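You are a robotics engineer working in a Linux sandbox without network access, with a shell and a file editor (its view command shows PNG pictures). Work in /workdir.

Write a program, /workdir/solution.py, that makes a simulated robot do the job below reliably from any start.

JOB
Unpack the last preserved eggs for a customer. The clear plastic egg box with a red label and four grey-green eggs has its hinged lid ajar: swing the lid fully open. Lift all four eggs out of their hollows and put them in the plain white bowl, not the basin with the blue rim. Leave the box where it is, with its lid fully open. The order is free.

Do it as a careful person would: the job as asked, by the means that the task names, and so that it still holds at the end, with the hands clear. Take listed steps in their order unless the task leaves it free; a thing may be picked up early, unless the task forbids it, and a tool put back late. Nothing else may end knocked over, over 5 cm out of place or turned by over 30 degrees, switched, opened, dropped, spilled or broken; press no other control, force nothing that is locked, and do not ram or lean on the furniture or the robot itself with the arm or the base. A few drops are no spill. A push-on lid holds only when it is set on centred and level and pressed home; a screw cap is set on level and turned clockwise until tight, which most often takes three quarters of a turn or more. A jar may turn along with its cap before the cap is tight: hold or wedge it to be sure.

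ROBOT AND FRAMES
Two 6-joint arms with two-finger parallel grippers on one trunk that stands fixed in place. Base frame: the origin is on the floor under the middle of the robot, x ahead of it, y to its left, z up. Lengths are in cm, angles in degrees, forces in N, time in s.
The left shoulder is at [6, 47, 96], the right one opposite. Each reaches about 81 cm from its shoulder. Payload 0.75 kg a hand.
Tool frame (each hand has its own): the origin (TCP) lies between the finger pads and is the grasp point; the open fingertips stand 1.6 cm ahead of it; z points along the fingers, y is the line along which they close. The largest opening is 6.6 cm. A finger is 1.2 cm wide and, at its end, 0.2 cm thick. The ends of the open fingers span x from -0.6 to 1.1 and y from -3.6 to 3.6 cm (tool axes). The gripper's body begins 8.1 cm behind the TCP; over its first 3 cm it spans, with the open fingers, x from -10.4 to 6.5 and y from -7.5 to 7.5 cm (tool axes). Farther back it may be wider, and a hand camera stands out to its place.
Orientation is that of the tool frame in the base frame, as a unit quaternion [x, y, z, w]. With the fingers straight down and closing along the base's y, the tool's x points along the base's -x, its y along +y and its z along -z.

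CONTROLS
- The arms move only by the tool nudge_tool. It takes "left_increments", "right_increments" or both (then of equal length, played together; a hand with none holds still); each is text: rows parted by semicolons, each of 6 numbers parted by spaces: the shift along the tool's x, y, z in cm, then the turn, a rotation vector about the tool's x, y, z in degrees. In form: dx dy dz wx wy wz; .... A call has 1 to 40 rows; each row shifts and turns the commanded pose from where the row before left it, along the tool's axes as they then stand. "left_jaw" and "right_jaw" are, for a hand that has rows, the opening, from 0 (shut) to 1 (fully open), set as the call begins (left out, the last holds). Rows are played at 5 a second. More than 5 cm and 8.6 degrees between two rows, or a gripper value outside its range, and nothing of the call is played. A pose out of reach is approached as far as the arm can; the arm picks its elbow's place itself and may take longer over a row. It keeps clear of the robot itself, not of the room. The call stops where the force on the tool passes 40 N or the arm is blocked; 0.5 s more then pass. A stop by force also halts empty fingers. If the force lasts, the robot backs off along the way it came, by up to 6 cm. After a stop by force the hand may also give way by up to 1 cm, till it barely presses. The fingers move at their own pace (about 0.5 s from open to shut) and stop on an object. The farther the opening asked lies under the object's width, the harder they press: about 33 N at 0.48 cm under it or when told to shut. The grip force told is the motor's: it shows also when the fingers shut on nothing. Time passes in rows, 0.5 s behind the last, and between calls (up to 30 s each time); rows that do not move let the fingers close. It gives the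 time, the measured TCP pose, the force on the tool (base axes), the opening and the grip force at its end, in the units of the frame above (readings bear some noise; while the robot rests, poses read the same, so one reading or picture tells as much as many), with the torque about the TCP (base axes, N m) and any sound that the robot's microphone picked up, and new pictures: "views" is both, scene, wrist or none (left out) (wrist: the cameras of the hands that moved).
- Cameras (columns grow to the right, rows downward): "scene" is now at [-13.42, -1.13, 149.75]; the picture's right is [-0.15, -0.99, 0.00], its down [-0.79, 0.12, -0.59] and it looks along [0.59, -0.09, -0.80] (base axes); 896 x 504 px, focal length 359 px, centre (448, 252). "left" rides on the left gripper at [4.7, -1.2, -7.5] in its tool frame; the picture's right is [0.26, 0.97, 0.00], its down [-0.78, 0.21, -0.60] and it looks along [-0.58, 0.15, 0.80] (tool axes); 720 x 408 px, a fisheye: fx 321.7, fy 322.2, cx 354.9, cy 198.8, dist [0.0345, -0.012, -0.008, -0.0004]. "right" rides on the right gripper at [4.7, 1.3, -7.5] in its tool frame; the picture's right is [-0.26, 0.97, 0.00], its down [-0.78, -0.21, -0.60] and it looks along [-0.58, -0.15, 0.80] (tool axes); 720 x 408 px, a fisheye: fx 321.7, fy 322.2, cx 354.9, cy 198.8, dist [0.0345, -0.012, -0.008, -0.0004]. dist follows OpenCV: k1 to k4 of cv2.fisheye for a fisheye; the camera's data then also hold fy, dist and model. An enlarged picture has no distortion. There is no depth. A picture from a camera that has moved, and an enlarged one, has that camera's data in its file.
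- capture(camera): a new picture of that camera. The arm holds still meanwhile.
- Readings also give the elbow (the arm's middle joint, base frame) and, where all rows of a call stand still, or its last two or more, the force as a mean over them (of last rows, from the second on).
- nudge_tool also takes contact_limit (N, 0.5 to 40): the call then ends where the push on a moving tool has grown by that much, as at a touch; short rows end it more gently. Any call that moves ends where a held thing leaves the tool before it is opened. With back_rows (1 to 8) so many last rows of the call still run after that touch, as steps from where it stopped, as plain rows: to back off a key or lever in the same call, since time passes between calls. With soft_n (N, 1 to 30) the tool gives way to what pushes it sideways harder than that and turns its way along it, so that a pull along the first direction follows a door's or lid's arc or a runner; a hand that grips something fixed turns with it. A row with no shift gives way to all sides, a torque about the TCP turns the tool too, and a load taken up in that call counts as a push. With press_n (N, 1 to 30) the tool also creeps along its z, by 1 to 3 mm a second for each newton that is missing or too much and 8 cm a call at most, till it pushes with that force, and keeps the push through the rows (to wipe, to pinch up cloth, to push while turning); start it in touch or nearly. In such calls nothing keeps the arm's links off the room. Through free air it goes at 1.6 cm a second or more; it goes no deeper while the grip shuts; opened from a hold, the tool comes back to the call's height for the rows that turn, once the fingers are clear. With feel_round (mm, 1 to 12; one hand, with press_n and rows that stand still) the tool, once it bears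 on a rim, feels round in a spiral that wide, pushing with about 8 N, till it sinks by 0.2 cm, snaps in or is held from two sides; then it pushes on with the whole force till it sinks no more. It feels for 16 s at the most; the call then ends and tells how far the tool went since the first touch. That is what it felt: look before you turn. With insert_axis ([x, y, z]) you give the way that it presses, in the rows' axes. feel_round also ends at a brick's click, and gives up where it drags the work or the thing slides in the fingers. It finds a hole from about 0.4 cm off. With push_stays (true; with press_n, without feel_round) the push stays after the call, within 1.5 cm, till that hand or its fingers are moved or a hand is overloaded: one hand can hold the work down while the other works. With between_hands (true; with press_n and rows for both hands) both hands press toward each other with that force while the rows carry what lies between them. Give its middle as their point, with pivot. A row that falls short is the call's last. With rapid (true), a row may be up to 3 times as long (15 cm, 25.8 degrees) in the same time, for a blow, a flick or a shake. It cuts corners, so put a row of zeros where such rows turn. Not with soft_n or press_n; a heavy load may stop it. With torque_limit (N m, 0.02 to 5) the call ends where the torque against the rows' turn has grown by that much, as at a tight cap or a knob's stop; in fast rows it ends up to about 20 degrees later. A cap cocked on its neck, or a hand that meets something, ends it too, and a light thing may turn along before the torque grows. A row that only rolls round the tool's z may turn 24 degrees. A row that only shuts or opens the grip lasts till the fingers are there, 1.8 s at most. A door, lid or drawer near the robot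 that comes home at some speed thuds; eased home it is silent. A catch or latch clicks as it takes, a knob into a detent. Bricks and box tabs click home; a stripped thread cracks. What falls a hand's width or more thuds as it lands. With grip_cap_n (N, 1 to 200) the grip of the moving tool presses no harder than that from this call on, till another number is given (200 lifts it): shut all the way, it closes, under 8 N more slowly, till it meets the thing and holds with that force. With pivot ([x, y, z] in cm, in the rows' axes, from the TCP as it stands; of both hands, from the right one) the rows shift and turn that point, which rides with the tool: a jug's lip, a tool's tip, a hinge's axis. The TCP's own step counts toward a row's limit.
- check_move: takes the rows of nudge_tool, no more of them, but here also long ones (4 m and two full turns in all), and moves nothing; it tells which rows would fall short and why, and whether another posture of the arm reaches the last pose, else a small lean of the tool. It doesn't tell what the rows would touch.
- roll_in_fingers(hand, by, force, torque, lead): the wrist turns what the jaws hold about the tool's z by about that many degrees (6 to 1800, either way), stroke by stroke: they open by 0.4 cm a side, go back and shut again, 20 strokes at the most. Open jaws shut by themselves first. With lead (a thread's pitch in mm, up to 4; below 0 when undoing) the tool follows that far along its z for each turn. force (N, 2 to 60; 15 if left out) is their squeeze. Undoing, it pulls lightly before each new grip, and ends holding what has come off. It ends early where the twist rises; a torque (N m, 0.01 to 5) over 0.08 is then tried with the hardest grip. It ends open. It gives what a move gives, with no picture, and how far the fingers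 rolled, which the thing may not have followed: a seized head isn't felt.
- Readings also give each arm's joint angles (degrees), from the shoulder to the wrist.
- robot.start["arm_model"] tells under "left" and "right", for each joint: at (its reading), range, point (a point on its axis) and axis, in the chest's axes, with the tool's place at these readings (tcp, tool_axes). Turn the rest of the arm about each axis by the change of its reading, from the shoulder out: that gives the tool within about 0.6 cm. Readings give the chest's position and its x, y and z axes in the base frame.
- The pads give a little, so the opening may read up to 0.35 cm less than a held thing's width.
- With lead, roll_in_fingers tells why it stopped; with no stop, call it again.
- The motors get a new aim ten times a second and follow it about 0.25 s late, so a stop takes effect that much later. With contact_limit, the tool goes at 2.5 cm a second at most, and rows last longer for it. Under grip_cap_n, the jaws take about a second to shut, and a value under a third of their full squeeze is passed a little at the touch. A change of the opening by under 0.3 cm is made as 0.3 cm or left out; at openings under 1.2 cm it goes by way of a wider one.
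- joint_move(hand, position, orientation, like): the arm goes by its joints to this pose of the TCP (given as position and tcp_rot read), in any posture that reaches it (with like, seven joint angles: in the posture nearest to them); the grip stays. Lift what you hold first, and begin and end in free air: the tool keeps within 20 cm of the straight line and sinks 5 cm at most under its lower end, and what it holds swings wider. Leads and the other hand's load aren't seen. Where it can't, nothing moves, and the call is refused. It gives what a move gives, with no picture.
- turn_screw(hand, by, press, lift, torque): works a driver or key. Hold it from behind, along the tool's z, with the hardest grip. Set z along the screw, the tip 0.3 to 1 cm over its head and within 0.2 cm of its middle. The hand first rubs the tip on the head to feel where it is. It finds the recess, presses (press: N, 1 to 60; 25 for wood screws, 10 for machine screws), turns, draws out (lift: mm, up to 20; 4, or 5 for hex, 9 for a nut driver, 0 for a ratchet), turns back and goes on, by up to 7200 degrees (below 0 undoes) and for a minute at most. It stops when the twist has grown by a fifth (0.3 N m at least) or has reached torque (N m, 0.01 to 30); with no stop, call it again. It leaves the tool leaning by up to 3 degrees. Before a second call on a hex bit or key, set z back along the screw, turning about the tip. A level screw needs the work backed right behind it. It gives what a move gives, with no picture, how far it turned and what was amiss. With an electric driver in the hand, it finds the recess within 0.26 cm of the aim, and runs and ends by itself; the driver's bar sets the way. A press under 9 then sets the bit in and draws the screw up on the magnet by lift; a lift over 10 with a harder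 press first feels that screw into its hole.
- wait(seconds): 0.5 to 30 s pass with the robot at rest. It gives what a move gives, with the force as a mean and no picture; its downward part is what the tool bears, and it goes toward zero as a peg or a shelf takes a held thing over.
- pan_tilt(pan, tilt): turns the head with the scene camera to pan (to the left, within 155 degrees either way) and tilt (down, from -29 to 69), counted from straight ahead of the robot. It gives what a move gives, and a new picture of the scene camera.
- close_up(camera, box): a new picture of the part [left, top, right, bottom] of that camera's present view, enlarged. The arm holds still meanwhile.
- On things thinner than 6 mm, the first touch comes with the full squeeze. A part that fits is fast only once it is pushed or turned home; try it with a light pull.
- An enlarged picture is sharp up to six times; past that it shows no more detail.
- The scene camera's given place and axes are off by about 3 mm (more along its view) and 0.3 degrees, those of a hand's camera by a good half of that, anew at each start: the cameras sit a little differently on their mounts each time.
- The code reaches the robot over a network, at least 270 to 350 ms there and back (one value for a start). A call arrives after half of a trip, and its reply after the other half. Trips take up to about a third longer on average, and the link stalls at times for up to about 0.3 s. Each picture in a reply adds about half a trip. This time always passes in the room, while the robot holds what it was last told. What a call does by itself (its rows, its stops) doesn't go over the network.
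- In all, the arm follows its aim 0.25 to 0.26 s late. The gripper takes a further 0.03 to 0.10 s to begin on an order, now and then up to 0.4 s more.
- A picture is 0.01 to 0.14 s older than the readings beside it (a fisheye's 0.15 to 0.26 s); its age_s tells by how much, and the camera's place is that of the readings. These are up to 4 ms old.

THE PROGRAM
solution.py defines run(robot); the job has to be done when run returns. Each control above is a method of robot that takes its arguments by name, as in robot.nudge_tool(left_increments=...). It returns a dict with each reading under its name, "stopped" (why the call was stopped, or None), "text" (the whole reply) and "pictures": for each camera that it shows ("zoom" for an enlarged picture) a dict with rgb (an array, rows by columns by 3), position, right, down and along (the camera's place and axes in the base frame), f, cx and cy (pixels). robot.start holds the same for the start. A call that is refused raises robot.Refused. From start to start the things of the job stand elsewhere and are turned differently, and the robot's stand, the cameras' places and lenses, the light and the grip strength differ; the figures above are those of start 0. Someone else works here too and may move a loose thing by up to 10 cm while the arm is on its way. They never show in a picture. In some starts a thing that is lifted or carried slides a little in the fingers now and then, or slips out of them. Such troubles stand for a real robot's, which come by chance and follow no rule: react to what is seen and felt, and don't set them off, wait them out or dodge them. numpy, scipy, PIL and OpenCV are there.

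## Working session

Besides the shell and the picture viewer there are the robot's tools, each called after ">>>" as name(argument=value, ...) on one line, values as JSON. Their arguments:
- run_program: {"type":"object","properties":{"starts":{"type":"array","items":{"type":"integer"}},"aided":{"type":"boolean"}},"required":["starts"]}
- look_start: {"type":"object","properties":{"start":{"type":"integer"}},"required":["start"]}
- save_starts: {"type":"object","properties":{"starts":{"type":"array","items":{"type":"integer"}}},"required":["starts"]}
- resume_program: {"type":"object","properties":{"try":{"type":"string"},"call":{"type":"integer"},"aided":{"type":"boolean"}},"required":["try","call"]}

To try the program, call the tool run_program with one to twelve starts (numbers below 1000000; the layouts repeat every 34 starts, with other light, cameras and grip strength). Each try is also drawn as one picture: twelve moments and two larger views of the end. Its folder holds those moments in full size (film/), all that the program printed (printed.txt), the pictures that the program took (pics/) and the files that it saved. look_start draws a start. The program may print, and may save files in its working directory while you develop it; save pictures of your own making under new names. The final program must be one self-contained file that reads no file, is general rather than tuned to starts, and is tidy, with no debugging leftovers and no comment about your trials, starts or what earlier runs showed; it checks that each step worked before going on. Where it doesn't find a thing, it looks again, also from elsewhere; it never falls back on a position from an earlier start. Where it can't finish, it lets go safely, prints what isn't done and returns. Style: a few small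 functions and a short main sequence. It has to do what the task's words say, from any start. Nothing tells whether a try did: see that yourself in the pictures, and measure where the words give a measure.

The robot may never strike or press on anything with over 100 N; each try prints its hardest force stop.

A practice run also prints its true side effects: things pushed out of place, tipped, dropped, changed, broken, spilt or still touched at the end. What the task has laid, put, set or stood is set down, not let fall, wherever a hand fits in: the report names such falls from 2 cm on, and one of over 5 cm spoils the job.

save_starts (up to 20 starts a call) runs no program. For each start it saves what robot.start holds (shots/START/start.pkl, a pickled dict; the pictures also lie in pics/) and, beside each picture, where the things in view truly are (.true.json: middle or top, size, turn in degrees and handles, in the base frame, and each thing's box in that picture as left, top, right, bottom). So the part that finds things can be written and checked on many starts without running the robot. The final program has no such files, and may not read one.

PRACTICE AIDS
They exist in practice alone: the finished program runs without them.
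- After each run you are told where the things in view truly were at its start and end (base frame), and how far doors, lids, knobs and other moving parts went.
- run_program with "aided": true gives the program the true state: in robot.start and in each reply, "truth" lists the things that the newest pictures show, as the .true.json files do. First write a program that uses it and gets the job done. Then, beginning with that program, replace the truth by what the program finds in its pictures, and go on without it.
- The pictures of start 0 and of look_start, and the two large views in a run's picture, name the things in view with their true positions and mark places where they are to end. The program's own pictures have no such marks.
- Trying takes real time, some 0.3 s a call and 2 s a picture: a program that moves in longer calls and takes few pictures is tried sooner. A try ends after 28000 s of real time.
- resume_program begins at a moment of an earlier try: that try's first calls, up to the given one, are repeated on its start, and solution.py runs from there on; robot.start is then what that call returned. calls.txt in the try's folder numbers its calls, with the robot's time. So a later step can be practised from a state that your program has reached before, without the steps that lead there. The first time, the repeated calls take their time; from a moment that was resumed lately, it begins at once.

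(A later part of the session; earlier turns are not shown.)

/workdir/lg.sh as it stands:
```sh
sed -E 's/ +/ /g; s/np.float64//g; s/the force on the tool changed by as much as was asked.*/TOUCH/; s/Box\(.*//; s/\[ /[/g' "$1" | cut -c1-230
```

>>> run_program(starts=[2040,2041,2042,2043,2044,2045,2046,2047,2048,2049,2050,2051])

```text
start 2040: the program ran to its end; ended at 407 s after 227 calls; force stops 0; side effects: none; picture: runs/021_start2040/film.png
truly, at the start (base frame, cm): large egg box lid middle [44.8, 16.9, 92.2], turned to 23.6 degrees (shut 0.0, open 170.0); large preserved egg middle [40.6, 16.9, 87.5], turned -91.0 degrees; noodle bowl middle [44.5, -12.7, 89.2], turned 56.0 degrees; large preserved egg middle [40.7, 11.5, 87.5], turned 90.0 degrees; large preserved egg middle [40.7, 6.1, 87.5], turned -90.0 degrees; large preserved egg middle [46.4, 11.5, 87.5], turned 90.0 degrees; large egg box middle [43.5, 16.9, 86.4], turned -90.0 degrees; sweet rice cracker pack middle [43.6, 38.1, 89.2], turned -88.0 degrees; sweet rice cracker pack middle [43.4, 38.3, 86.7], turned -92.0 degrees; white tray middle [46.6, 43.5, 88.7], turned -89.0 degrees; sweet rice cracker pack middle [52.4, 38.6, 88.4], turned -86.0 degrees; sweet rice cracker pack middle [53.4, 38.6, 86.2], turned -89.0 degrees; bottle cap middle [66.5, 37.4, 105.3], turned -78.0 degrees; one key middle [64.6, 16.4, 89.6], slid to -0.0 (shut 0.0, open 0.2); two key middle [64.6, 14.1, 89.6], slid to -0.0 (shut 0.0, open 0.2); three key middle [64.6, 11.7, 89.6], slid to -0.0 (shut 0.0, open 0.2)
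truly, at the end (base frame, cm): large egg box lid middle [55.8, 17.6, 86.4], turned to 170.0 degrees (shut 0.0, open 170.0); large preserved egg middle [41.6, -12.9, 89.3], turned -169.0 degrees; noodle bowl middle [44.5, -12.7, 89.2], turned 56.0 degrees; large preserved egg middle [44.7, -16.3, 90.1], turned -83.0 degrees; large preserved egg middle [44.0, -8.9, 90.3], turned 105.0 degrees; large preserved egg middle [46.2, -12.3, 88.1], turned 29.0 degrees; sweet rice cracker pack middle [43.6, 38.1, 89.2], turned -88.0 degrees; sweet rice cracker pack middle [43.4, 38.3, 86.7], turned -92.0 degrees; white tray middle [46.6, 43.5, 88.7], turned -89.0 degrees; milk biscuit roll middle [42.6, 67.1, 92.5], turned -90.0 degrees; milk biscuit roll middle [42.8, 63.7, 87.9], turned -90.0 degrees; sweet rice cracker pack middle [52.4, 38.6, 88.4], turned -86.0 degrees; sweet rice cracker pack middle [41.9, 74.8, 95.1], turned -168.0 degrees; sweet rice cracker pack middle [53.4, 38.6, 86.2], turned -89.0 degrees; egg cake pack middle [41.2, 74.6, 92.3], turned -88.0 degrees; milk biscuit roll middle [42.2, 70.5, 87.9], turned -90.0 degrees
truly, parts that move: large egg box lid turns from 0 (shut) to 170 (open) degrees: 23.6 at the start, 23.6 to 170 on the way, 170 at the end; one key slides from 0 (shut) to 2 (open) mm: -0 at the start, -0 to -0 on the way, -0 at the end; two key slides from 0 (shut) to 2 (open) mm: -0 at the start, -0 to -0 on the way, -0 at the end; three key slides from 0 (shut) to 2 (open) mm: -0 at the start, -0 to -0 on the way, -0 at the end; cash drawer slides from 0 (shut) to 330 (open) mm: 0 at the start, 0 to 0 on the way, 0 at the end; four key slides from 0 (shut) to 2 (open) mm: -0 at the start, -0 to -0 on the way, -0 at the end; five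 key slides from 0 (shut) to 2 (open) mm: -0 at the start, -0 to -0 on the way, -0 at the end; seven key slides from 0 (shut) to 2 (open) mm: -0 at the start, -0 to -0 on the way, -0 at the end

start 2041: the program ran to its end; ended at 417 s after 226 calls; force stops 0; side effects: none; picture: runs/021_start2041/film.png
truly, at the start (base frame, cm): large egg box lid middle [44.8, 21.9, 92.2], turned to 23.6 degrees (shut 0.0, open 170.0); large preserved egg middle [40.6, 21.9, 87.5], turned -91.0 degrees; noodle bowl middle [44.2, -10.7, 89.2], turned 41.0 degrees; large preserved egg middle [40.7, 16.5, 87.5], turned 90.0 degrees; large preserved egg middle [40.7, 11.1, 87.5], turned -90.0 degrees; large preserved egg middle [46.4, 16.5, 87.5], turned 90.0 degrees; sweet rice cracker pack middle [43.6, 43.1, 89.2], turned -88.0 degrees; sweet rice cracker pack middle [43.4, 43.3, 86.7], turned -92.0 degrees; large egg box middle [43.5, 21.9, 86.4], turned -90.0 degrees; white tray middle [46.6, 48.5, 88.7], turned -89.0 degrees; sweet rice cracker pack middle [52.4, 43.6, 88.4], turned -86.0 degrees; sweet rice cracker pack middle [53.4, 43.6, 86.2], turned -89.0 degrees; bottle cap middle [66.5, 42.4, 105.3], turned -78.0 degrees; bottle cap middle [66.3, 49.1, 105.3], turned -112.0 degrees; milk tea bottle middle [66.5, 42.4, 95.4], turned -78.0 degrees; one key middle [64.6, 21.4, 89.6], slid to -0.0 (shut 0.0, open 0.2)
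truly, at the end (base frame, cm): large egg box lid middle [55.9, 22.5, 86.4], turned to 170.0 degrees (shut 0.0, open 170.0); large preserved egg middle [42.6, -13.1, 89.2], turned -133.0 degrees; noodle bowl middle [44.2, -10.7, 89.2], turned 42.0 degrees; large preserved egg middle [41.4, -8.6, 90.0], turned -39.0 degrees; large preserved egg middle [47.1, -13.5, 90.5], turned 135.0 degrees; large preserved egg middle [45.7, -9.5, 88.2], turned -14.0 degrees; sweet rice cracker pack middle [43.6, 43.1, 89.2], turned -88.0 degrees; sweet rice cracker pack middle [43.4, 43.3, 86.7], turned -92.0 degrees; white tray middle [46.6, 48.5, 88.7], turned -89.0 degrees; sweet rice cracker pack middle [52.4, 43.6, 88.4], turned -86.0 degrees; milk biscuit roll middle [42.6, 72.1, 92.5], turned -90.0 degrees; milk biscuit roll middle [42.8, 68.7, 87.9], turned -90.0 degrees; sweet rice cracker pack middle [53.4, 43.6, 86.2], turned -89.0 degrees; large egg box middle [42.8, 22.4, 86.8], turned -90.0 degrees; bottle cap middle [66.3, 49.1, 105.3], turned -112.0 degrees; bottle cap middle [66.5, 42.4, 105.3], turned -78.0 degrees
truly, parts that move: large egg box lid turns from 0 (shut) to 170 (open) degrees: 23.6 at the start, 23.6 to 170 on the way, 170 at the end; one key slides from 0 (shut) to 2 (open) mm: -0 at the start, -0 to -0 on the way, -0 at the end; cash drawer slides from 0 (shut) to 330 (open) mm: 0 at the start, 0 to 0 on the way, 0 at the end; two key slides from 0 (shut) to 2 (open) mm: -0 at the start, -0 to -0 on the way, -0 at the end; three key slides from 0 (shut) to 2 (open) mm: -0 at the start, -0 to -0 on the way, -0 at the end; four key slides from 0 (shut) to 2 (open) mm: -0 at the start, -0 to -0 on the way, -0 at the end; five key slides from 0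 (shut) to 2 (open) mm: -0 at the start, -0 to -0 on the way, -0 at the end; seven key slides from 0 (shut) to 2 (open) mm: -0 at the start, -0 to -0 on the way, -0 at the end

start 2042: the program ran to its end; ended at 407 s after 234 calls; force stops 0; side effects: none; picture: runs/021_start2042/film.png
truly, at the start (base frame, cm): large egg box lid middle [44.8, 21.9, 92.2], turned to 23.6 degrees (shut 0.0, open 170.0); large preserved egg middle [40.6, 21.9, 87.5], turned -91.0 degrees; noodle bowl middle [43.7, -19.4, 89.2], turned -57.0 degrees; large preserved egg middle [40.7, 16.4, 87.5], turned 90.0 degrees; large preserved egg middle [40.7, 11.1, 87.5], turned -90.0 degrees; large preserved egg middle [46.4, 16.4, 87.5], turned 90.0 degrees; large egg box middle [43.5, 21.9, 86.4], turned -90.0 degrees; sweet rice cracker pack middle [43.6, 43.1, 89.2], turned -88.0 degrees; sweet rice cracker pack middle [43.4, 43.3, 86.7], turned -92.0 degrees; sweet rice cracker pack middle [52.4, 43.6, 88.4], turned -86.0 degrees; white tray middle [46.6, 48.5, 88.7], turned -89.0 degrees; two key middle [64.7, 19.0, 89.6], slid to -0.0 (shut 0.0, open 0.2); one key middle [64.7, 21.4, 89.6], slid to -0.0 (shut 0.0, open 0.2); three key middle [64.7, 16.7, 89.6], slid to -0.0 (shut 0.0, open 0.2); add key middle [64.7, 14.3, 89.6], slid to -0.0 (shut 0.0, open 0.2); sweet rice cracker pack middle [53.4, 43.6, 86.2], turned -89.0 degrees
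truly, at the end (base frame, cm): large egg box lid middle [56.6, 22.5, 86.4], turned to 170.0 degrees (shut 0.0, open 170.0); large preserved egg middle [42.2, -22.6, 89.4], turned -117.0 degrees; noodle bowl middle [43.0, -20.0, 89.2], turned -55.0 degrees; large preserved egg middle [39.7, -18.6, 90.0], turned -21.0 degrees; large preserved egg middle [46.7, -21.7, 90.6], turned -173.0 degrees; large preserved egg middle [44.1, -18.5, 88.2], turned 17.0 degrees; sweet rice cracker pack middle [43.6, 43.1, 89.2], turned -88.0 degrees; sweet rice cracker pack middle [43.4, 43.3, 86.7], turned -92.0 degrees; white tray middle [46.6, 48.5, 88.7], turned -89.0 degrees; sweet rice cracker pack middle [52.4, 43.6, 88.4], turned -86.0 degrees; milk biscuit roll middle [42.6, 72.1, 92.5], turned -90.0 degrees; milk biscuit roll middle [42.8, 68.7, 87.9], turned -90.0 degrees; sweet rice cracker pack middle [53.4, 43.6, 86.2], turned -89.0 degrees; large egg box middle [43.5, 22.4, 86.8], turned -89.0 degrees; bottle cap middle [66.3, 49.1, 105.3], turned -112.0 degrees; bottle cap middle [66.5, 42.4, 105.3], turned -78.0 degrees
truly, parts that move: large egg box lid turns from 0 (shut) to 170 (open) degrees: 23.6 at the start, 23.6 to 170 on the way, 170 at the end; two key slides from 0 (shut) to 2 (open) mm: -0 at the start, -0 to -0 on the way, -0 at the end; one key slides from 0 (shut) to 2 (open) mm: -0 at the start, -0 to -0 on the way, -0 at the end; three key slides from 0 (shut) to 2 (open) mm: -0 at the start, -0 to -0 on the way, -0 at the end; add key slides from 0 (shut) to 2 (open) mm: -0 at the start, -0 to -0 on the way, -0 at the end; cash drawer slides from 0 (shut) to 330 (open) mm: 0 at the start, 0 to 0 on the way, 0 at the end; four key slides from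 0 (shut) to 2 (open) mm: -0 at the start, -0 to -0 on the way, -0 at the end; five key slides from 0 (shut) to 2 (open) mm: -0 at the start, -0 to -0 on the way, -0 at the end

start 2043: the program ran to its end; ended at 399 s after 224 calls; force stops 0; side effects: none; picture: runs/021_start2043/film.png
truly, at the start (base frame, cm): large egg box lid middle [44.8, 11.9, 92.2], turned to 23.6 degrees (shut 0.0, open 170.0); large preserved egg middle [40.6, 11.9, 87.5], turned -91.0 degrees; noodle bowl middle [46.7, -17.0, 89.2], turned 23.0 degrees; large preserved egg middle [40.7, 6.5, 87.5], turned 90.0 degrees; large preserved egg middle [40.7, 1.1, 87.5], turned -90.0 degrees; large preserved egg middle [46.4, 6.5, 87.5], turned 90.0 degrees; large egg box middle [43.5, 11.9, 86.4], turned -90.0 degrees; sweet rice cracker pack middle [43.6, 33.1, 89.2], turned -88.0 degrees; sweet rice cracker pack middle [43.4, 33.3, 86.7], turned -92.0 degrees; white tray middle [46.6, 38.5, 88.7], turned -89.0 degrees; sweet rice cracker pack middle [52.4, 33.6, 88.4], turned -86.0 degrees; sweet rice cracker pack middle [53.4, 33.6, 86.2], turned -89.0 degrees; reset key middle [64.6, 2.0, 89.6], slid to -0.0 (shut 0.0, open 0.2); one key middle [64.6, 11.4, 89.6], slid to -0.0 (shut 0.0, open 0.2); two key middle [64.6, 9.1, 89.6], slid to -0.0 (shut 0.0, open 0.2); add key middle [64.6, 4.4, 89.6], slid to -0.0 (shut 0.0, open 0.2)
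truly, at the end (base frame, cm): large egg box lid middle [56.3, 12.1, 86.4], turned to 170.0 degrees (shut 0.0, open 170.0); large preserved egg middle [44.1, -17.6, 89.1], turned 176.0 degrees; noodle bowl middle [46.7, -17.0, 89.2], turned 23.0 degrees; large preserved egg middle [45.6, -13.2, 90.5], turned -69.0 degrees; large preserved egg middle [47.5, -20.6, 90.2], turned 108.0 degrees; large preserved egg middle [48.4, -16.3, 88.1], turned -20.0 degrees; milk biscuit roll middle [42.6, 62.1, 92.5], turned -90.0 degrees; sweet rice cracker pack middle [43.6, 33.1, 89.2], turned -88.0 degrees; milk biscuit roll middle [42.8, 58.7, 87.9], turned -90.0 degrees; white tray middle [46.6, 38.5, 88.7], turned -89.0 degrees; sweet rice cracker pack middle [43.4, 33.3, 86.7], turned -92.0 degrees; sweet rice cracker pack middle [41.9, 69.8, 95.1], turned -168.0 degrees; egg cake pack middle [41.2, 69.6, 92.3], turned -88.0 degrees; milk biscuit roll middle [42.2, 65.5, 87.9], turned -90.0 degrees; sweet rice cracker pack middle [52.4, 33.6, 88.4], turned -86.0 degrees; sweet rice cracker pack middle [53.4, 33.6, 86.2], turned -89.0 degrees
truly, parts that move: large egg box lid turns from 0 (shut) to 170 (open) degrees: 23.6 at the start, 23.6 to 170 on the way, 170 at the end; reset key slides from 0 (shut) to 2 (open) mm: -0 at the start, -0 to -0 on the way, -0 at the end; one key slides from 0 (shut) to 2 (open) mm: -0 at the start, -0 to -0 on the way, -0 at the end; two key slides from 0 (shut) to 2 (open) mm: -0 at the start, -0 to -0 on the way, -0 at the end; add key slides from 0 (shut) to 2 (open) mm: -0 at the start, -0 to -0 on the way, -0 at the end; cash drawer slides from 0 (shut) to 330 (open) mm: 0 at the start, 0 to 0 on the way, 0 at the end; three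 key slides from 0 (shut) to 2 (open) mm: -0 at the start, -0 to -0 on the way, -0 at the end; four key slides from 0 (shut) to 2 (open) mm: -0 at the start, -0 to -0 on the way, -0 at the end

start 2044: the program ran to its end; ended at 396 s after 228 calls; force stops 0; side effects: none; picture: runs/021_start2044/film.png
truly, at the start (base frame, cm): large egg box lid middle [49.8, 16.9, 92.2], turned to 23.6 degrees (shut 0.0, open 170.0); large preserved egg middle [45.6, 16.9, 87.5], turned -91.0 degrees; noodle bowl middle [48.5, -14.3, 89.2], turned -82.0 degrees; large preserved egg middle [45.7, 11.5, 87.5], turned 90.0 degrees; large preserved egg middle [45.7, 6.1, 87.5], turned -90.0 degrees; large preserved egg middle [51.4, 11.5, 87.5], turned 90.0 degrees; large egg box middle [48.5, 16.9, 86.4], turned -90.0 degrees; sweet rice cracker pack middle [48.6, 38.1, 89.2], turned -88.0 degrees; sweet rice cracker pack middle [48.4, 38.3, 86.7], turned -92.0 degrees; white tray middle [51.6, 43.5, 88.7], turned -89.0 degrees; sweet rice cracker pack middle [57.4, 38.6, 88.4], turned -86.0 degrees; sweet rice cracker pack middle [58.4, 38.6, 86.2], turned -89.0 degrees
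truly, at the end (base frame, cm): large egg box lid middle [61.0, 17.5, 86.4], turned to 170.0 degrees (shut 0.0, open 170.0); large preserved egg middle [44.8, -16.4, 89.4], turned 179.0 degrees; noodle bowl middle [47.7, -15.7, 89.2], turned -86.0 degrees; large preserved egg middle [48.7, -19.1, 90.0], turned -66.0 degrees; large preserved egg middle [46.2, -12.1, 90.6], turned 103.0 degrees; large preserved egg middle [49.1, -14.7, 88.1], turned 16.0 degrees; sweet rice cracker pack middle [48.6, 38.1, 89.2], turned -88.0 degrees; sweet rice cracker pack middle [48.4, 38.3, 86.7], turned -92.0 degrees; white tray middle [51.6, 43.5, 88.7], turned -89.0 degrees; milk biscuit roll middle [47.6, 67.1, 92.5], turned -90.0 degrees; milk biscuit roll middle [47.8, 63.7, 87.9], turned -90.0 degrees; sweet rice cracker pack middle [46.9, 74.8, 95.1], turned -168.0 degrees; sweet rice cracker pack middle [57.4, 38.6, 88.4], turned -86.0 degrees; egg cake pack middle [46.2, 74.6, 92.3], turned -88.0 degrees; milk biscuit roll middle [47.2, 70.5, 87.9], turned -90.0 degrees; sweet rice cracker pack middle [58.4, 38.6, 86.2], turned -89.0 degrees
truly, parts that move: large egg box lid turns from 0 (shut) to 170 (open) degrees: 23.6 at the start, 23.6 to 170 on the way, 170 at the end; cash drawer slides from 0 (shut) to 330 (open) mm: 0 at the start, 0 to 0 on the way, 0 at the end; one key slides from 0 (shut) to 2 (open) mm: -0 at the start, -0 to -0 on the way, -0 at the end; two key slides from 0 (shut) to 2 (open) mm: -0 at the start, -0 to -0 on the way, -0 at the end; three key slides from 0 (shut) to 2 (open) mm: -0 at the start, -0 to -0 on the way, -0 at the end; four key slides from 0 (shut) to 2 (open) mm: -0 at the start, -0 to -0 on the way, -0 at the end; five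 key slides from 0 (shut) to 2 (open) mm: -0 at the start, -0 to -0 on the way, -0 at the end; seven key slides from 0 (shut) to 2 (open) mm: -0 at the start, -0 to -0 on the way, -0 at the end

start 2045: the program ran to its end; ended at 419 s after 229 calls; force stops 0; side effects: none; picture: runs/021_start2045/film.png
truly, at the start (base frame, cm): large egg box lid middle [49.8, 11.9, 92.2], turned to 23.6 degrees (shut 0.0, open 170.0); large preserved egg middle [45.6, 11.9, 87.5], turned -91.0 degrees; noodle bowl middle [54.7, -17.0, 89.2], turned 21.0 degrees; large preserved egg middle [45.7, 6.4, 87.5], turned 90.0 degrees; large preserved egg middle [45.7, 1.0, 87.5], turned -90.0 degrees; large preserved egg middle [51.4, 6.4, 87.5], turned 90.0 degrees; large egg box middle [48.5, 11.9, 86.4], turned -90.0 degrees; sweet rice cracker pack middle [48.6, 33.1, 89.2], turned -88.0 degrees; sweet rice cracker pack middle [48.4, 33.3, 86.7], turned -92.0 degrees; white tray middle [51.6, 38.5, 88.7], turned -89.0 degrees; sweet rice cracker pack middle [57.4, 33.6, 88.4], turned -86.0 degrees
truly, at the end (base frame, cm): large egg box lid middle [61.7, 11.6, 86.4], turned to 170.0 degrees (shut 0.0, open 170.0); large preserved egg middle [57.5, -17.0, 89.3], turned -165.0 degrees; noodle bowl middle [54.8, -17.0, 89.2], turned 21.0 degrees; large preserved egg middle [54.1, -13.8, 89.9], turned -75.0 degrees; large preserved egg middle [51.4, -39.3, 87.3], turned -95.0 degrees; large preserved egg middle [53.2, -18.0, 88.3], turned -16.0 degrees; milk biscuit roll middle [47.6, 62.1, 92.5], turned -90.0 degrees; sweet rice cracker pack middle [48.6, 33.1, 89.2], turned -88.0 degrees; milk biscuit roll middle [47.8, 58.7, 87.9], turned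 -90.0 degrees; sweet rice cracker pack middle [46.9, 69.7, 95.1], turned -168.0 degrees; white tray middle [51.6, 38.5, 88.7], turned -89.0 degrees; sweet rice cracker pack middle [48.4, 33.3, 86.7], turned -92.0 degrees; egg cake pack middle [46.2, 69.6, 92.3], turned -88.0 degrees; milk biscuit roll middle [47.2, 65.5, 87.9], turned -90.0 degrees; sweet rice cracker pack middle [57.4, 33.6, 88.4], turned -86.0 degrees; milk biscuit roll middle [47.2, 73.2, 87.9], turned -89.0 degrees
truly, parts that move: large egg box lid turns from 0 (shut) to 170 (open) degrees: 23.6 at the start, 23.6 to 170 on the way, 170 at the end; one key slides from 0 (shut) to 2 (open) mm: -0 at the start, -0 to -0 on the way, -0 at the end; two key slides from 0 (shut) to 2 (open) mm: -0 at the start, -0 to -0 on the way, -0 at the end; cash drawer slides from 0 (shut) to 330 (open) mm: 0 at the start, 0 to 0 on the way, 0 at the end; three key slides from 0 (shut) to 2 (open) mm: -0 at the start, -0 to -0 on the way, -0 at the end; four key slides from 0 (shut) to 2 (open) mm: -0 at the start, -0 to -0 on the way, -0 at the end; five key slides from 0 (shut) to 2 (open) mm: -0 at the start, -0 to -0 on the way, -0 at the end; seven key slides from 0 (shut) to 2 (open) mm: -0 at the start, -0 to -0 on the way, -0 at the end
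Setback: the bowl is not under the hand
Setback: the bowl is not under the hand
Setback: the bowl is not under the hand
Setback: the bowl is not under the hand
Setback: the bowl is not under the hand
Setback: the bowl is not under the hand
Not done: only 3 of the 4 eggs are in the bowl.

start 2046: the program ran to its end; ended at 412 s after 228 calls; force stops 0; side effects: none; picture: runs/021_start2046/film.png
truly, at the start (base frame, cm): large egg box lid middle [49.8, 11.9, 92.2], turned to 23.6 degrees (shut 0.0, open 170.0); large preserved egg middle [45.6, 11.9, 87.5], turned -91.0 degrees; noodle bowl middle [48.4, -23.1, 89.2], turned -86.0 degrees; large preserved egg middle [45.7, 6.4, 87.5], turned 90.0 degrees; large preserved egg middle [45.7, 1.0, 87.5], turned -90.0 degrees; large preserved egg middle [51.4, 6.4, 87.5], turned 90.0 degrees; large egg box middle [48.5, 11.9, 86.4], turned -90.0 degrees; sweet rice cracker pack middle [48.6, 33.1, 89.2], turned -88.0 degrees; sweet rice cracker pack middle [48.4, 33.3, 86.7], turned -92.0 degrees; white tray middle [51.6, 38.5, 88.7], turned -89.0 degrees; sweet rice cracker pack middle [57.4, 33.6, 88.4], turned -86.0 degrees; sweet rice cracker pack middle [58.4, 33.6, 86.2], turned -89.0 degrees; bottle cap middle [71.5, 32.4, 105.3], turned -78.0 degrees; one key middle [69.7, 11.4, 89.6], slid to -0.0 (shut 0.0, open 0.2); two key middle [69.7, 9.0, 89.6], slid to -0.0 (shut 0.0, open 0.2)
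truly, at the end (base frame, cm): large egg box lid middle [61.1, 12.9, 86.4], turned to 170.0 degrees (shut 0.0, open 170.0); large preserved egg middle [46.5, -21.2, 89.3], turned 137.0 degrees; noodle bowl middle [48.4, -23.1, 89.2], turned -86.0 degrees; large preserved egg middle [51.0, -20.6, 90.1], turned 39.0 degrees; large preserved egg middle [45.6, -25.7, 90.3], turned -138.0 degrees; large preserved egg middle [49.6, -24.5, 88.1], turned 44.0 degrees; milk biscuit roll middle [47.6, 62.1, 92.5], turned -90.0 degrees; sweet rice cracker pack middle [48.6, 33.1, 89.2], turned -88.0 degrees; milk biscuit roll middle [47.8, 58.7, 87.9], turned -90.0 degrees; white tray middle [51.6, 38.5, 88.7], turned -89.0 degrees; sweet rice cracker pack middle [46.9, 69.7, 95.1], turned -168.0 degrees; sweet rice cracker pack middle [48.4, 33.3, 86.7], turned -92.0 degrees; egg cake pack middle [46.2, 69.6, 92.3], turned -88.0 degrees; milk biscuit roll middle [47.2, 65.5, 87.9], turned -90.0 degrees; sweet rice cracker pack middle [57.4, 33.6, 88.4], turned -86.0 degrees; milk biscuit roll middle [47.2, 73.2, 87.9], turned -89.0 degrees
truly, parts that move: large egg box lid turns from 0 (shut) to 170 (open) degrees: 23.6 at the start, 23.6 to 170 on the way, 170 at the end; one key slides from 0 (shut) to 2 (open) mm: -0 at the start, -0 to -0 on the way, -0 at the end; two key slides from 0 (shut) to 2 (open) mm: -0 at the start, -0 to -0 on the way, -0 at the end; cash drawer slides from 0 (shut) to 330 (open) mm: 0 at the start, 0 to 0 on the way, 0 at the end; three key slides from 0 (shut) to 2 (open) mm: -0 at the start, -0 to -0 on the way, -0 at the end; four key slides from 0 (shut) to 2 (open) mm: -0 at the start, -0 to -0 on the way, -0 at the end; five key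 slides from 0 (shut) to 2 (open) mm: -0 at the start, -0 to -0 on the way, -0 at the end; seven key slides from 0 (shut) to 2 (open) mm: -0 at the start, -0 to -0 on the way, -0 at the end

start 2047: the program ran to its end; ended at 570 s after 374 calls; force stops 0; side effects: cracker was pushed out of place; picture: runs/021_start2047/film.png
truly, at the start (base frame, cm): large egg box lid middle [49.8, 21.9, 92.2], turned to 23.6 degrees (shut 0.0, open 170.0); large preserved egg middle [45.6, 21.9, 87.5], turned -91.0 degrees; noodle bowl middle [51.4, -8.9, 89.2], turned -164.0 degrees; large preserved egg middle [45.7, 16.5, 87.5], turned 90.0 degrees; large preserved egg middle [45.7, 11.1, 87.5], turned -90.0 degrees; large preserved egg middle [51.4, 16.5, 87.5], turned 90.0 degrees; large egg box middle [48.5, 21.9, 86.4], turned -90.0 degrees; sweet rice cracker pack middle [48.6, 43.1, 89.2], turned -88.0 degrees; sweet rice cracker pack middle [48.4, 43.3, 86.7], turned -92.0 degrees; white tray middle [51.6, 48.5, 88.7], turned -89.0 degrees; sweet rice cracker pack middle [57.4, 43.6, 88.4], turned -86.0 degrees; sweet rice cracker pack middle [58.4, 43.6, 86.2], turned -89.0 degrees
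truly, at the end (base frame, cm): large egg box lid middle [61.5, 25.3, 86.9], turned to 170.0 degrees (shut 0.0, open 170.0); large preserved egg middle [54.1, -8.9, 89.3], turned -180.0 degrees; noodle bowl middle [51.4, -8.9, 89.2], turned -164.0 degrees; large preserved egg middle [51.0, -5.4, 90.1], turned -86.0 degrees; large preserved egg middle [45.4, 14.2, 87.5], turned -92.0 degrees; large preserved egg middle [49.7, -9.5, 88.3], turned 2.0 degrees; sweet rice cracker pack middle [45.6, 44.3, 88.1], turned -89.0 degrees; sweet rice cracker pack middle [46.5, 44.8, 86.2], turned -90.0 degrees; white tray middle [51.6, 49.9, 88.7], turned -90.0 degrees; milk biscuit roll middle [47.6, 72.1, 92.5], turned -90.0 degrees; sweet rice cracker pack middle [57.5, 44.9, 88.1], turned -87.0 degrees; large egg box middle [48.5, 25.5, 86.4], turned -91.0 degrees; milk biscuit roll middle [47.8, 68.7, 87.9], turned -90.0 degrees; sweet rice cracker pack middle [58.4, 44.9, 86.2], turned -90.0 degrees; sweet rice cracker pack middle [46.9, 79.8, 95.1], turned -168.0 degrees; milk biscuit roll middle [47.2, 75.5, 87.9], turned -90.0 degrees
truly, parts that move: large egg box lid turns from 0 (shut) to 170 (open) degrees: 23.6 at the start, 23.6 to 170 on the way, 170 at the end; one key slides from 0 (shut) to 2 (open) mm: -0 at the start, -0 to -0 on the way, -0 at the end; cash drawer slides from 0 (shut) to 330 (open) mm: 0 at the start, 0 to 0 on the way, 0 at the end; two key slides from 0 (shut) to 2 (open) mm: -0 at the start, -0 to -0 on the way, -0 at the end; three key slides from 0 (shut) to 2 (open) mm: -0 at the start, -0 to -0 on the way, -0 at the end; four key slides from 0 (shut) to 2 (open) mm: -0 at the start, -0 to -0 on the way, -0 at the end; five key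 slides from 0 (shut) to 2 (open) mm: -0 at the start, -0 to -0 on the way, -0 at the end; seven key slides from 0 (shut) to 2 (open) mm: -0 at the start, -0 to -0 on the way, -0 at the end
Setback: the fingers are not round the egg
Setback: the fingers are not round the egg
Setback: the fingers are not round the egg
Setback: the fingers are not round the egg
Setback: the fingers are not round the egg
Setback: the fingers are not round the egg
Not done: only 3 of the 4 eggs are in the bowl.

start 2048: the program ran to its end; ended at 403 s after 226 calls; force stops 0; side effects: none; picture: runs/021_start2048/film.png
truly, at the start (base frame, cm): large egg box lid middle [44.8, 16.9, 92.2], turned to 23.6 degrees (shut 0.0, open 170.0); large preserved egg middle [40.6, 16.9, 87.5], turned -91.0 degrees; noodle bowl middle [42.0, -10.3, 89.2], turned 97.0 degrees; large preserved egg middle [40.7, 11.5, 87.5], turned 90.0 degrees; large preserved egg middle [40.7, 6.1, 87.5], turned -90.0 degrees; large preserved egg middle [46.4, 11.5, 87.5], turned 90.0 degrees; large egg box middle [43.5, 16.9, 86.4], turned -90.0 degrees; sweet rice cracker pack middle [43.6, 38.1, 89.2], turned -88.0 degrees; sweet rice cracker pack middle [43.4, 38.3, 86.7], turned -92.0 degrees; sweet rice cracker pack middle [52.4, 38.6, 88.4], turned -86.0 degrees; white tray middle [46.6, 43.5, 88.7], turned -89.0 degrees; sweet rice cracker pack middle [53.4, 38.6, 86.2], turned -89.0 degrees; one key middle [64.6, 16.4, 89.6], slid to -0.0 (shut 0.0, open 0.2); two key middle [64.6, 14.1, 89.6], slid to -0.0 (shut 0.0, open 0.2); bottle cap middle [66.5, 37.4, 105.3], turned -78.0 degrees; three key middle [64.6, 11.7, 89.6], slid to -0.0 (shut 0.0, open 0.2)
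truly, at the end (base frame, cm): large egg box lid middle [56.1, 17.2, 86.4], turned to 170.0 degrees (shut 0.0, open 170.0); large preserved egg middle [39.1, -10.5, 89.3], turned -166.0 degrees; noodle bowl middle [42.0, -10.3, 89.2], turned 97.0 degrees; large preserved egg middle [42.3, -13.9, 90.1], turned -85.0 degrees; large preserved egg middle [41.4, -6.5, 90.3], turned 106.0 degrees; large preserved egg middle [43.7, -9.8, 88.1], turned 30.0 degrees; sweet rice cracker pack middle [43.6, 38.1, 89.2], turned -88.0 degrees; sweet rice cracker pack middle [43.4, 38.3, 86.7], turned -92.0 degrees; white tray middle [46.6, 43.5, 88.7], turned -89.0 degrees; milk biscuit roll middle [42.6, 67.1, 92.5], turned -90.0 degrees; milk biscuit roll middle [42.8, 63.7, 87.9], turned -90.0 degrees; sweet rice cracker pack middle [52.4, 38.6, 88.4], turned -86.0 degrees; sweet rice cracker pack middle [41.9, 74.8, 95.1], turned -168.0 degrees; sweet rice cracker pack middle [53.4, 38.6, 86.2], turned -89.0 degrees; egg cake pack middle [41.2, 74.6, 92.3], turned -88.0 degrees; milk biscuit roll middle [42.2, 70.5, 87.9], turned -90.0 degrees
truly, parts that move: large egg box lid turns from 0 (shut) to 170 (open) degrees: 23.6 at the start, 23.6 to 170 on the way, 170 at the end; one key slides from 0 (shut) to 2 (open) mm: -0 at the start, -0 to -0 on the way, -0 at the end; two key slides from 0 (shut) to 2 (open) mm: -0 at the start, -0 to -0 on the way, -0 at the end; three key slides from 0 (shut) to 2 (open) mm: -0 at the start, -0 to -0 on the way, -0 at the end; cash drawer slides from 0 (shut) to 330 (open) mm: 0 at the start, 0 to 0 on the way, 0 at the end; four key slides from 0 (shut) to 2 (open) mm: -0 at the start, -0 to -0 on the way, -0 at the end; five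 key slides from 0 (shut) to 2 (open) mm: -0 at the start, -0 to -0 on the way, -0 at the end; seven key slides from 0 (shut) to 2 (open) mm: -0 at the start, -0 to -0 on the way, -0 at the end

start 2049: the program ran to its end; ended at 398 s after 224 calls; force stops 0; side effects: large preserved egg was let fall 2 cm into its place; picture: runs/021_start2049/film.png
truly, at the start (base frame, cm): large egg box lid middle [39.8, 11.9, 92.2], turned to 23.6 degrees (shut 0.0, open 170.0); large preserved egg middle [35.6, 11.9, 87.5], turned -91.0 degrees; noodle bowl middle [41.0, -26.1, 89.2], turned -158.0 degrees; large preserved egg middle [35.7, 6.4, 87.5], turned 90.0 degrees; large preserved egg middle [35.7, 1.1, 87.5], turned -90.0 degrees; large preserved egg middle [41.4, 6.4, 87.5], turned 90.0 degrees; large egg box middle [38.5, 11.9, 86.4], turned -90.0 degrees; sweet rice cracker pack middle [38.6, 33.1, 89.2], turned -88.0 degrees; sweet rice cracker pack middle [38.4, 33.3, 86.7], turned -92.0 degrees; sweet rice cracker pack middle [47.4, 33.6, 88.4], turned -86.0 degrees; white tray middle [41.6, 38.5, 88.7], turned -89.0 degrees; bottle cap middle [61.5, 32.4, 105.3], turned -78.0 degrees; sweet rice cracker pack middle [48.4, 33.6, 86.2], turned -89.0 degrees; one key middle [59.7, 11.4, 89.6], slid to -0.0 (shut 0.0, open 0.2); two key middle [59.7, 9.0, 89.6], slid to -0.0 (shut 0.0, open 0.2); bottle cap middle [61.3, 39.1, 105.3], turned -112.0 degrees
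truly, at the end (base frame, cm): large egg box lid middle [51.1, 12.5, 86.4], turned to 170.0 degrees (shut 0.0, open 170.0); large preserved egg middle [43.4, -26.4, 88.9], turned 176.0 degrees; noodle bowl middle [41.0, -26.1, 89.2], turned -158.0 degrees; large preserved egg middle [41.2, -22.6, 90.0], turned -84.0 degrees; large preserved egg middle [40.9, -30.0, 90.5], turned -87.0 degrees; large preserved egg middle [38.9, -26.3, 88.4], turned -3.0 degrees; milk biscuit roll middle [37.6, 62.1, 92.5], turned -90.0 degrees; sweet rice cracker pack middle [38.6, 33.1, 89.2], turned -88.0 degrees; white tray middle [41.6, 38.5, 88.7], turned -89.0 degrees; milk biscuit roll middle [37.8, 58.7, 87.9], turned -90.0 degrees; sweet rice cracker pack middle [38.4, 33.3, 86.7], turned -92.0 degrees; sweet rice cracker pack middle [36.9, 69.7, 95.1], turned -168.0 degrees; egg cake pack middle [36.2, 69.6, 92.3], turned -88.0 degrees; milk biscuit roll middle [37.2, 65.5, 87.9], turned -90.0 degrees; sweet rice cracker pack middle [47.4, 33.6, 88.4], turned -86.0 degrees; bottle cap middle [61.3, 39.1, 105.3], turned -112.0 degrees
truly, parts that move: large egg box lid turns from 0 (shut) to 170 (open) degrees: 23.6 at the start, 23.6 to 170 on the way, 170 at the end; one key slides from 0 (shut) to 2 (open) mm: -0 at the start, -0 to -0 on the way, -0 at the end; two key slides from 0 (shut) to 2 (open) mm: -0 at the start, -0 to -0 on the way, -0 at the end; cash drawer slides from 0 (shut) to 330 (open) mm: 0 at the start, 0 to 0 on the way, 0 at the end; three key slides from 0 (shut) to 2 (open) mm: -0 at the start, -0 to -0 on the way, -0 at the end; four key slides from 0 (shut) to 2 (open) mm: -0 at the start, -0 to -0 on the way, -0 at the end; five key slides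 from 0 (shut) to 2 (open) mm: -0 at the start, -0 to -0 on the way, -0 at the end; seven key slides from 0 (shut) to 2 (open) mm: -0 at the start, -0 to -0 on the way, -0 at the end

start 2050: the program ran to its end; ended at 398 s after 223 calls; force stops 0; side effects: none; picture: runs/021_start2050/film.png
truly, at the start (base frame, cm): large egg box lid middle [49.8, 21.9, 92.2], turned to 23.6 degrees (shut 0.0, open 170.0); large preserved egg middle [45.6, 21.9, 87.5], turned -91.0 degrees; noodle bowl middle [49.8, -19.3, 89.2], turned -83.0 degrees; large preserved egg middle [45.7, 16.5, 87.5], turned 90.0 degrees; large preserved egg middle [45.7, 11.1, 87.5], turned -90.0 degrees; large preserved egg middle [51.4, 16.5, 87.5], turned 90.0 degrees; sweet rice cracker pack middle [48.6, 43.1, 89.2], turned -88.0 degrees; sweet rice cracker pack middle [48.4, 43.3, 86.7], turned -92.0 degrees; white tray middle [51.6, 48.5, 88.7], turned -89.0 degrees; large egg box middle [48.5, 21.9, 86.4], turned -90.0 degrees; sweet rice cracker pack middle [57.4, 43.6, 88.4], turned -86.0 degrees; sweet rice cracker pack middle [58.4, 43.6, 86.2], turned -89.0 degrees; bottle cap middle [71.5, 42.4, 105.3], turned -78.0 degrees; bottle cap middle [71.3, 49.1, 105.3], turned -112.0 degrees; milk tea bottle middle [71.5, 42.4, 95.4], turned -78.0 degrees; green tea bottle middle [71.3, 49.1, 95.4], turned -112.0 degrees
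truly, at the end (base frame, cm): large egg box lid middle [61.1, 22.0, 86.4], turned to 170.0 degrees (shut 0.0, open 170.0); large preserved egg middle [46.9, -19.5, 89.3], turned -159.0 degrees; noodle bowl middle [49.7, -19.2, 89.2], turned -83.0 degrees; large preserved egg middle [50.5, -22.5, 89.8], turned -72.0 degrees; large preserved egg middle [48.6, -15.4, 90.8], turned 95.0 degrees; large preserved egg middle [51.4, -18.2, 88.2], turned 62.0 degrees; sweet rice cracker pack middle [48.6, 43.1, 89.2], turned -88.0 degrees; sweet rice cracker pack middle [48.4, 43.3, 86.7], turned -92.0 degrees; white tray middle [51.6, 48.5, 88.7], turned -89.0 degrees; sweet rice cracker pack middle [57.4, 43.6, 88.4], turned -86.0 degrees; milk biscuit roll middle [47.6, 72.1, 92.5], turned -90.0 degrees; milk biscuit roll middle [47.8, 68.7, 87.9], turned -90.0 degrees; large egg box middle [48.0, 22.0, 86.8], turned -90.0 degrees; sweet rice cracker pack middle [58.4, 43.6, 86.2], turned -89.0 degrees; sweet rice cracker pack middle [46.9, 79.8, 95.1], turned -168.0 degrees
truly, parts that move: large egg box lid turns from 0 (shut) to 170 (open) degrees: 23.6 at the start, 23.6 to 170 on the way, 170 at the end; cash drawer slides from 0 (shut) to 330 (open) mm: 0 at the start, 0 to 0 on the way, 0 at the end; one key slides from 0 (shut) to 2 (open) mm: -0 at the start, -0 to -0 on the way, -0 at the end; two key slides from 0 (shut) to 2 (open) mm: -0 at the start, -0 to -0 on the way, -0 at the end; three key slides from 0 (shut) to 2 (open) mm: -0 at the start, -0 to -0 on the way, -0 at the end; four key slides from 0 (shut) to 2 (open) mm: -0 at the start, -0 to -0 on the way, -0 at the end; five key slides from 0 (shut) to 2 (open) mm: -0 at the start, -0 to -0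 on the way, -0 at the end; seven key slides from 0 (shut) to 2 (open) mm: -0 at the start, -0 to -0 on the way, -0 at the end

start 2051: the program ran to its end; ended at 408 s after 227 calls; force stops 0; side effects: none; picture: runs/021_start2051/film.png
truly, at the start (base frame, cm): large egg box lid middle [49.8, 16.9, 92.2], turned to 23.6 degrees (shut 0.0, open 170.0); large preserved egg middle [45.6, 16.9, 87.5], turned -91.0 degrees; noodle bowl middle [55.4, -21.0, 89.2], turned 171.0 degrees; large preserved egg middle [45.7, 11.4, 87.5], turned 90.0 degrees; large preserved egg middle [45.7, 6.0, 87.5], turned -90.0 degrees; large preserved egg middle [51.4, 11.4, 87.5], turned 90.0 degrees; large egg box middle [48.5, 16.9, 86.4], turned -90.0 degrees; sweet rice cracker pack middle [48.6, 38.1, 89.2], turned -88.0 degrees; sweet rice cracker pack middle [48.4, 38.3, 86.7], turned -92.0 degrees; white tray middle [51.6, 43.5, 88.7], turned -89.0 degrees; sweet rice cracker pack middle [57.4, 38.6, 88.4], turned -86.0 degrees; sweet rice cracker pack middle [58.4, 38.6, 86.2], turned -89.0 degrees
truly, at the end (base frame, cm): large egg box lid middle [61.7, 16.7, 86.6], turned to 170.0 degrees (shut 0.0, open 170.0); large preserved egg middle [52.9, -23.4, 89.3], turned -144.0 degrees; noodle bowl middle [55.0, -21.3, 89.2], turned 171.0 degrees; large preserved egg middle [52.9, -18.8, 89.8], turned -56.0 degrees; large preserved egg middle [57.2, -24.6, 90.7], turned 134.0 degrees; large preserved egg middle [56.8, -20.7, 88.1], turned -25.0 degrees; sweet rice cracker pack middle [48.6, 38.1, 89.2], turned -88.0 degrees; sweet rice cracker pack middle [48.4, 38.3, 86.7], turned -92.0 degrees; white tray middle [51.6, 43.5, 88.7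], turned -89.0 degrees; milk biscuit roll middle [47.6, 67.1, 92.5], turned -90.0 degrees; milk biscuit roll middle [47.8, 63.7, 87.9], turned -90.0 degrees; sweet rice cracker pack middle [46.9, 74.7, 95.1], turned -168.0 degrees; sweet rice cracker pack middle [57.4, 38.6, 88.4], turned -86.0 degrees; egg cake pack middle [46.2, 74.6, 92.3], turned -88.0 degrees; milk biscuit roll middle [47.2, 70.5, 87.9], turned -90.0 degrees; sweet rice cracker pack middle [58.4, 38.6, 86.2], turned -89.0 degrees
truly, parts that move: large egg box lid turns from 0 (shut) to 170 (open) degrees: 23.6 at the start, 23.6 to 170 on the way, 170 at the end; cash drawer slides from 0 (shut) to 330 (open) mm: 0 at the start, 0 to 0 on the way, 0 at the end; one key slides from 0 (shut) to 2 (open) mm: -0 at the start, -0 to -0 on the way, -0 at the end; two key slides from 0 (shut) to 2 (open) mm: -0 at the start, -0 to -0 on the way, -0 at the end; three key slides from 0 (shut) to 2 (open) mm: -0 at the start, -0 to -0 on the way, -0 at the end; four key slides from 0 (shut) to 2 (open) mm: -0 at the start, -0 to -0 on the way, -0 at the end; five key slides from 0 (shut) to 2 (open) mm: -0 at the start, -0 to -0 on the way, -0 at the end; seven key slides from 0 (shut) to 2 (open) mm: -0 at the start, -0 to -0 on the way, -0 at the end
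```

```bash
cd /workdir && bash lg.sh runs/021_start2045/log.txt | grep -E "^ bowl|spot|laid|PRINT" | cut -c1-110 | tr '\n' ';' | cut -c1-2600; echo; python pk.py runs/021_start2047 | cut -c1-330; python st.py runs/021_*
```

```text
 bowl #3 [54.38 -17.34 93.5 ] 0.93; bowl #12 [54.38 -17.33 93.5 ] 0.94; bowl #53 [55.1 -16.75 94.06] 0.51; spot [-1.75 0. -5.35]; bowl #55 [55.32 -16.73 93.81] 0.42; bowl #63 [55.22 -16.69 93.99] 0.53; laid #63 [[-1.7, -0.5, -5.4]]; bowl #65 [54.37 -17.33 93.5 ] 0.93; bowl #106 [55.08 -16.74 94.07] 0.50; spot [2.9 0.78 -3.95]; bowl #108 [55.5 -16.6 93.58] 0.34; bowl #116 [55.3 -16.71 93.99] 0.52; laid #116 [[-1.7, -0.5, -5.4], [2.6, 0.7, -4.4]]; bowl #118 [54.37 -17.31 93.5 ] 0.93; bowl #159 [55.16 -16.71 94.13] 0.49; spot [-1.04 3.86 -2.68]; bowl #161 [55.1 -16.76 93.74] 0.42; bowl #169 [55.24 -16.7 94.04] 0.54; laid #169 [[-1.6, -0.9, -5.4], [-0.9, 3.2, -3.6], [2.7, 0.0, -4.4]]; bowl #171 [54.37 -17.31 93.5 ] 0.91; bowl #192 [55.19 -16.67 94.11] 0.48; spot [0.55 -4.21 -2.26]; bowl #194 [46.39 -23.06 92.56] 0.32;PRINT Setback: the bowl is not under the hand; bowl #197 [55.18 -16.77 94.07] 0.49; spot [0.55 -4.21 -2.26]; bowl #199 [46.44 -23.16 92.6 ] 0.31;PRINT Setback: the bowl is not under the hand; bowl #202 [55.17 -16.79 94.1 ] 0.49; spot [0.55 -4.21 -2.26]; bowl #204 [46.3 -23.1 92.5] 0.31;PRINT Setback: the bowl is not under the hand; bowl #207 [55.15 -16.78 94.17] 0.48; spot [0.55 -4.21 -2.26]; bowl #209 [46.52 -23.15 92.76] 0.32;PRINT Setback: the bowl is not under the hand; bowl #212 [55.15 -16.83 94.12] 0.48; spot [0.55 -4.21 -2.26]; bowl #214 [46.41 -23.19 92.7 ] 0.31;PRINT Setback: the bowl is not under the hand; bowl #217 [55.16 -16.83 94.15] 0.50; spot [0.55 -4.21 -2.26]; bowl #219 [46.47 -23.21 92.71] 0.31;PRINT Setback: the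 bowl is not under the hand;PRINT Not done: only 3 of the 4 eggs are in the bowl.;

== runs/021_start2047
51,17 l (.3 .0 2.3)F4 (.4 .0 2.0)F5 (.4 .0 1.3)F8 (.3 .0 1.4)F10 w4.4 w4.4 seat[.3 .1 1.4] lift[-.2 .2 6.] 
45,23 l (.4 .1 2.5)F6 (.3 .1 2.0)F6 (.3 .1 1.4)F11 (.3 .1 1.4)F16 w4.4 w4.4 seat[.4 . 1.4] lift[-.5 .5 4.1] 
45,18 l (.2 -.0 2.2)F5 (.3 .0 2.1)F5 (.3 .0 1.5)F7 (.3 .0 1.3)F15 w4.4 w4.4 seat[.3 . 1.4] lift[-.4 .3 4.2] 
45,12 l (.2 .2 2.5)F11 (.3 .1 2.3)F13 (.3 .1 1.8)F16 (.3 .0 1.8)F21 (.3 .0 2.5)F11 (.3 .0 2.5)F14 (.3 .1 2.3)F18 (.3 .0 2.2)F24 Setback: the fingers are not round
45,13 l (.3 .2 2.4)F11 (.3 .2 2.3)F12 (.4 .1 2.2)F17 (.3 .2 2.3)F22 (.2 .1 2.5)F9 (.2 .1 2.5)F14 (.2 .2 2.4)F19 (.2 .2 2.2)F23 Setback: the fingers are not round
45,13 l (.2 .1 2.5)F12 (.3 .1 2.5)F15 (.3 .2 2.3)F15 (.3 .1 2.3)F23 (.1 .1 2.5)F11 (.1 .1 2.5)F14 (.2 .1 2.5)F15 (.2 .1 2.3)F21 Setback: the fingers are not round
45,14 l (.3 .2 2.5)F11 (.3 .2 2.5)F14 (.3 .1 2.2)F20 (.3 .2 2.2)F24 (.2 .0 2.6)F10 (.2 -.0 2.6)F12 (.2 .0 2.4)F18 (.2 .1 2.3)F21 Setback: the fingers are not round
45,14 l (.3 .1 2.5)F11 (.3 .1 2.3)F14 (.3 .2 2.3)F19 (.3 .1 2.3)F23 (.1 -.1 2.5)F9 (.1 -.0 2.5)F8 (.1 .0 2.5)F14 (.1 .0 2.5)F18 Setback: the fingers are not round
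45,15 l (.3 .2 2.5)F10 (.3 .2 2.4)F15 (.3 .2 2.2)F19 (.3 .1 2.2)F25 (.2 -.0 2.5)F10 (.2 .0 2.5)F12 (.2 .0 2.5)F20 (.2 .0 2.4)F22 Setback: the fingers are not round
art2040  | l0.7 r0.4 r0.5 h0.4 F6 m.44 | l1.4 r0.5 r0.5 h0.5 F7 m.48 | l1.5 r0.5 r0.5 h0.5 F6 m.29 | l1.0 r0.4 r0.5 h0.3 F7 m.44
art2041  | l1.1 r0.5 r0.7 h0.6 F6 m.45 | l0.9 r0.4 r0.5 h0.5 F6 m.47 | l1.2 r0.4 r0.7 h0.4 F5 m.42 | l1.3 r0.5 r0.7 h0.6 F9 m.32
art2042  | l1.1 r0.6 r0.7 h0.5 F6 m.42 | l1.2 r0.2(!0.5) r0.3 h0.2 F9 m.47 | l1.2 r0.3 r0.5 h0.3 F6 m.39 | l1.9 r0.6 r0.8 h0.5 F6 m.28
art2043  | l1.0 r0.7 r0.8 h0.5 F5 m.36 | l1.0 r0.4 r0.3 h0.4 F6 m.36 | l0.9 r0.5 r0.9(!0.6) h0.3 F4 m.39 | l1.2 r0.5 r0.6 h0.3 F6 m.29
art2044  | l1.1 r0.4 r0.4 h0.5 F7 m.41 | l1.1 r0.4 r0.2 h0.6 F8 m.43 | l1.1 r0.3 r0.3 h0.3 F7 m.31 | l1.3 r0.3 r0.6(!0.5) h0.1 F6 m.47
art2045  | l1.3 r0.5 r0.6 h0.3 F2 m.42 | l1.0 r0.4 r0.6 h-0.3 F3 m.34 | l1.3 r0.5 r0.8(!0.5) h0.6 F5 m.42 | r1.3
art2046  | l1.5 r0.4 r0.5 h0.3 F4 m.45 | l1.3 r0.5 r0.6 h0.4 F5 m.42 | l1.3 r0.5 r0.6 h0.4 F3 m.35 | l1.2 r0.5 r0.6 h0.3 F6 m.43
art2047  | l1.4 r0.3 r0.5 h0.3 F6 m.43 | l1.4 r0.4 r0.6 h0.2 F4 m.30 | l1.4 r0.5 r0.8 h0.2 F6 m.52 | | | | | |
art2048  | l0.9 r0.6 r0.7 h0.2 F0 m.43 | l1.3 r0.6 r0.6 h0.4 F4 m.45 | l1.2 r0.3 r0.5 h0.4 F5 m.29 | l1.4 r0.4 r0.7 h0.3 F7 m.47
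art2049  | l1.0 r0.4 r0.5 h0.5 F5 m.45 | l1.0 r0.4 r0.5 h0.5 F5 m.32 | l0.8 r0.6 r1.2(!0.9) h0.4 F4 m.44 | l1.3 r0.6 r0.5 h0.5 F8 m.49
art2050  | l1.1 r0.5 r0.4 h0.5 F6 m.44 | l2.0(!0.9) r0.6 r0.7 h0.4 F6 m.47 | l1.1 r0.6 r0.5 h0.2 F9 m.29 | l1.3 r0.7 r0.6 h0.5 F8 m.45
art2051  | l0.8 r0.4 r0.4 h0.2 F6 m.44 | l1.3 r0.4 r0.2 h0.5 F10 m.45 | l1.2 r0.5 r0.3 h0.4 F5 m.42 | l1.5 r0.4 r0.3 h0.5 F6 m.31
```

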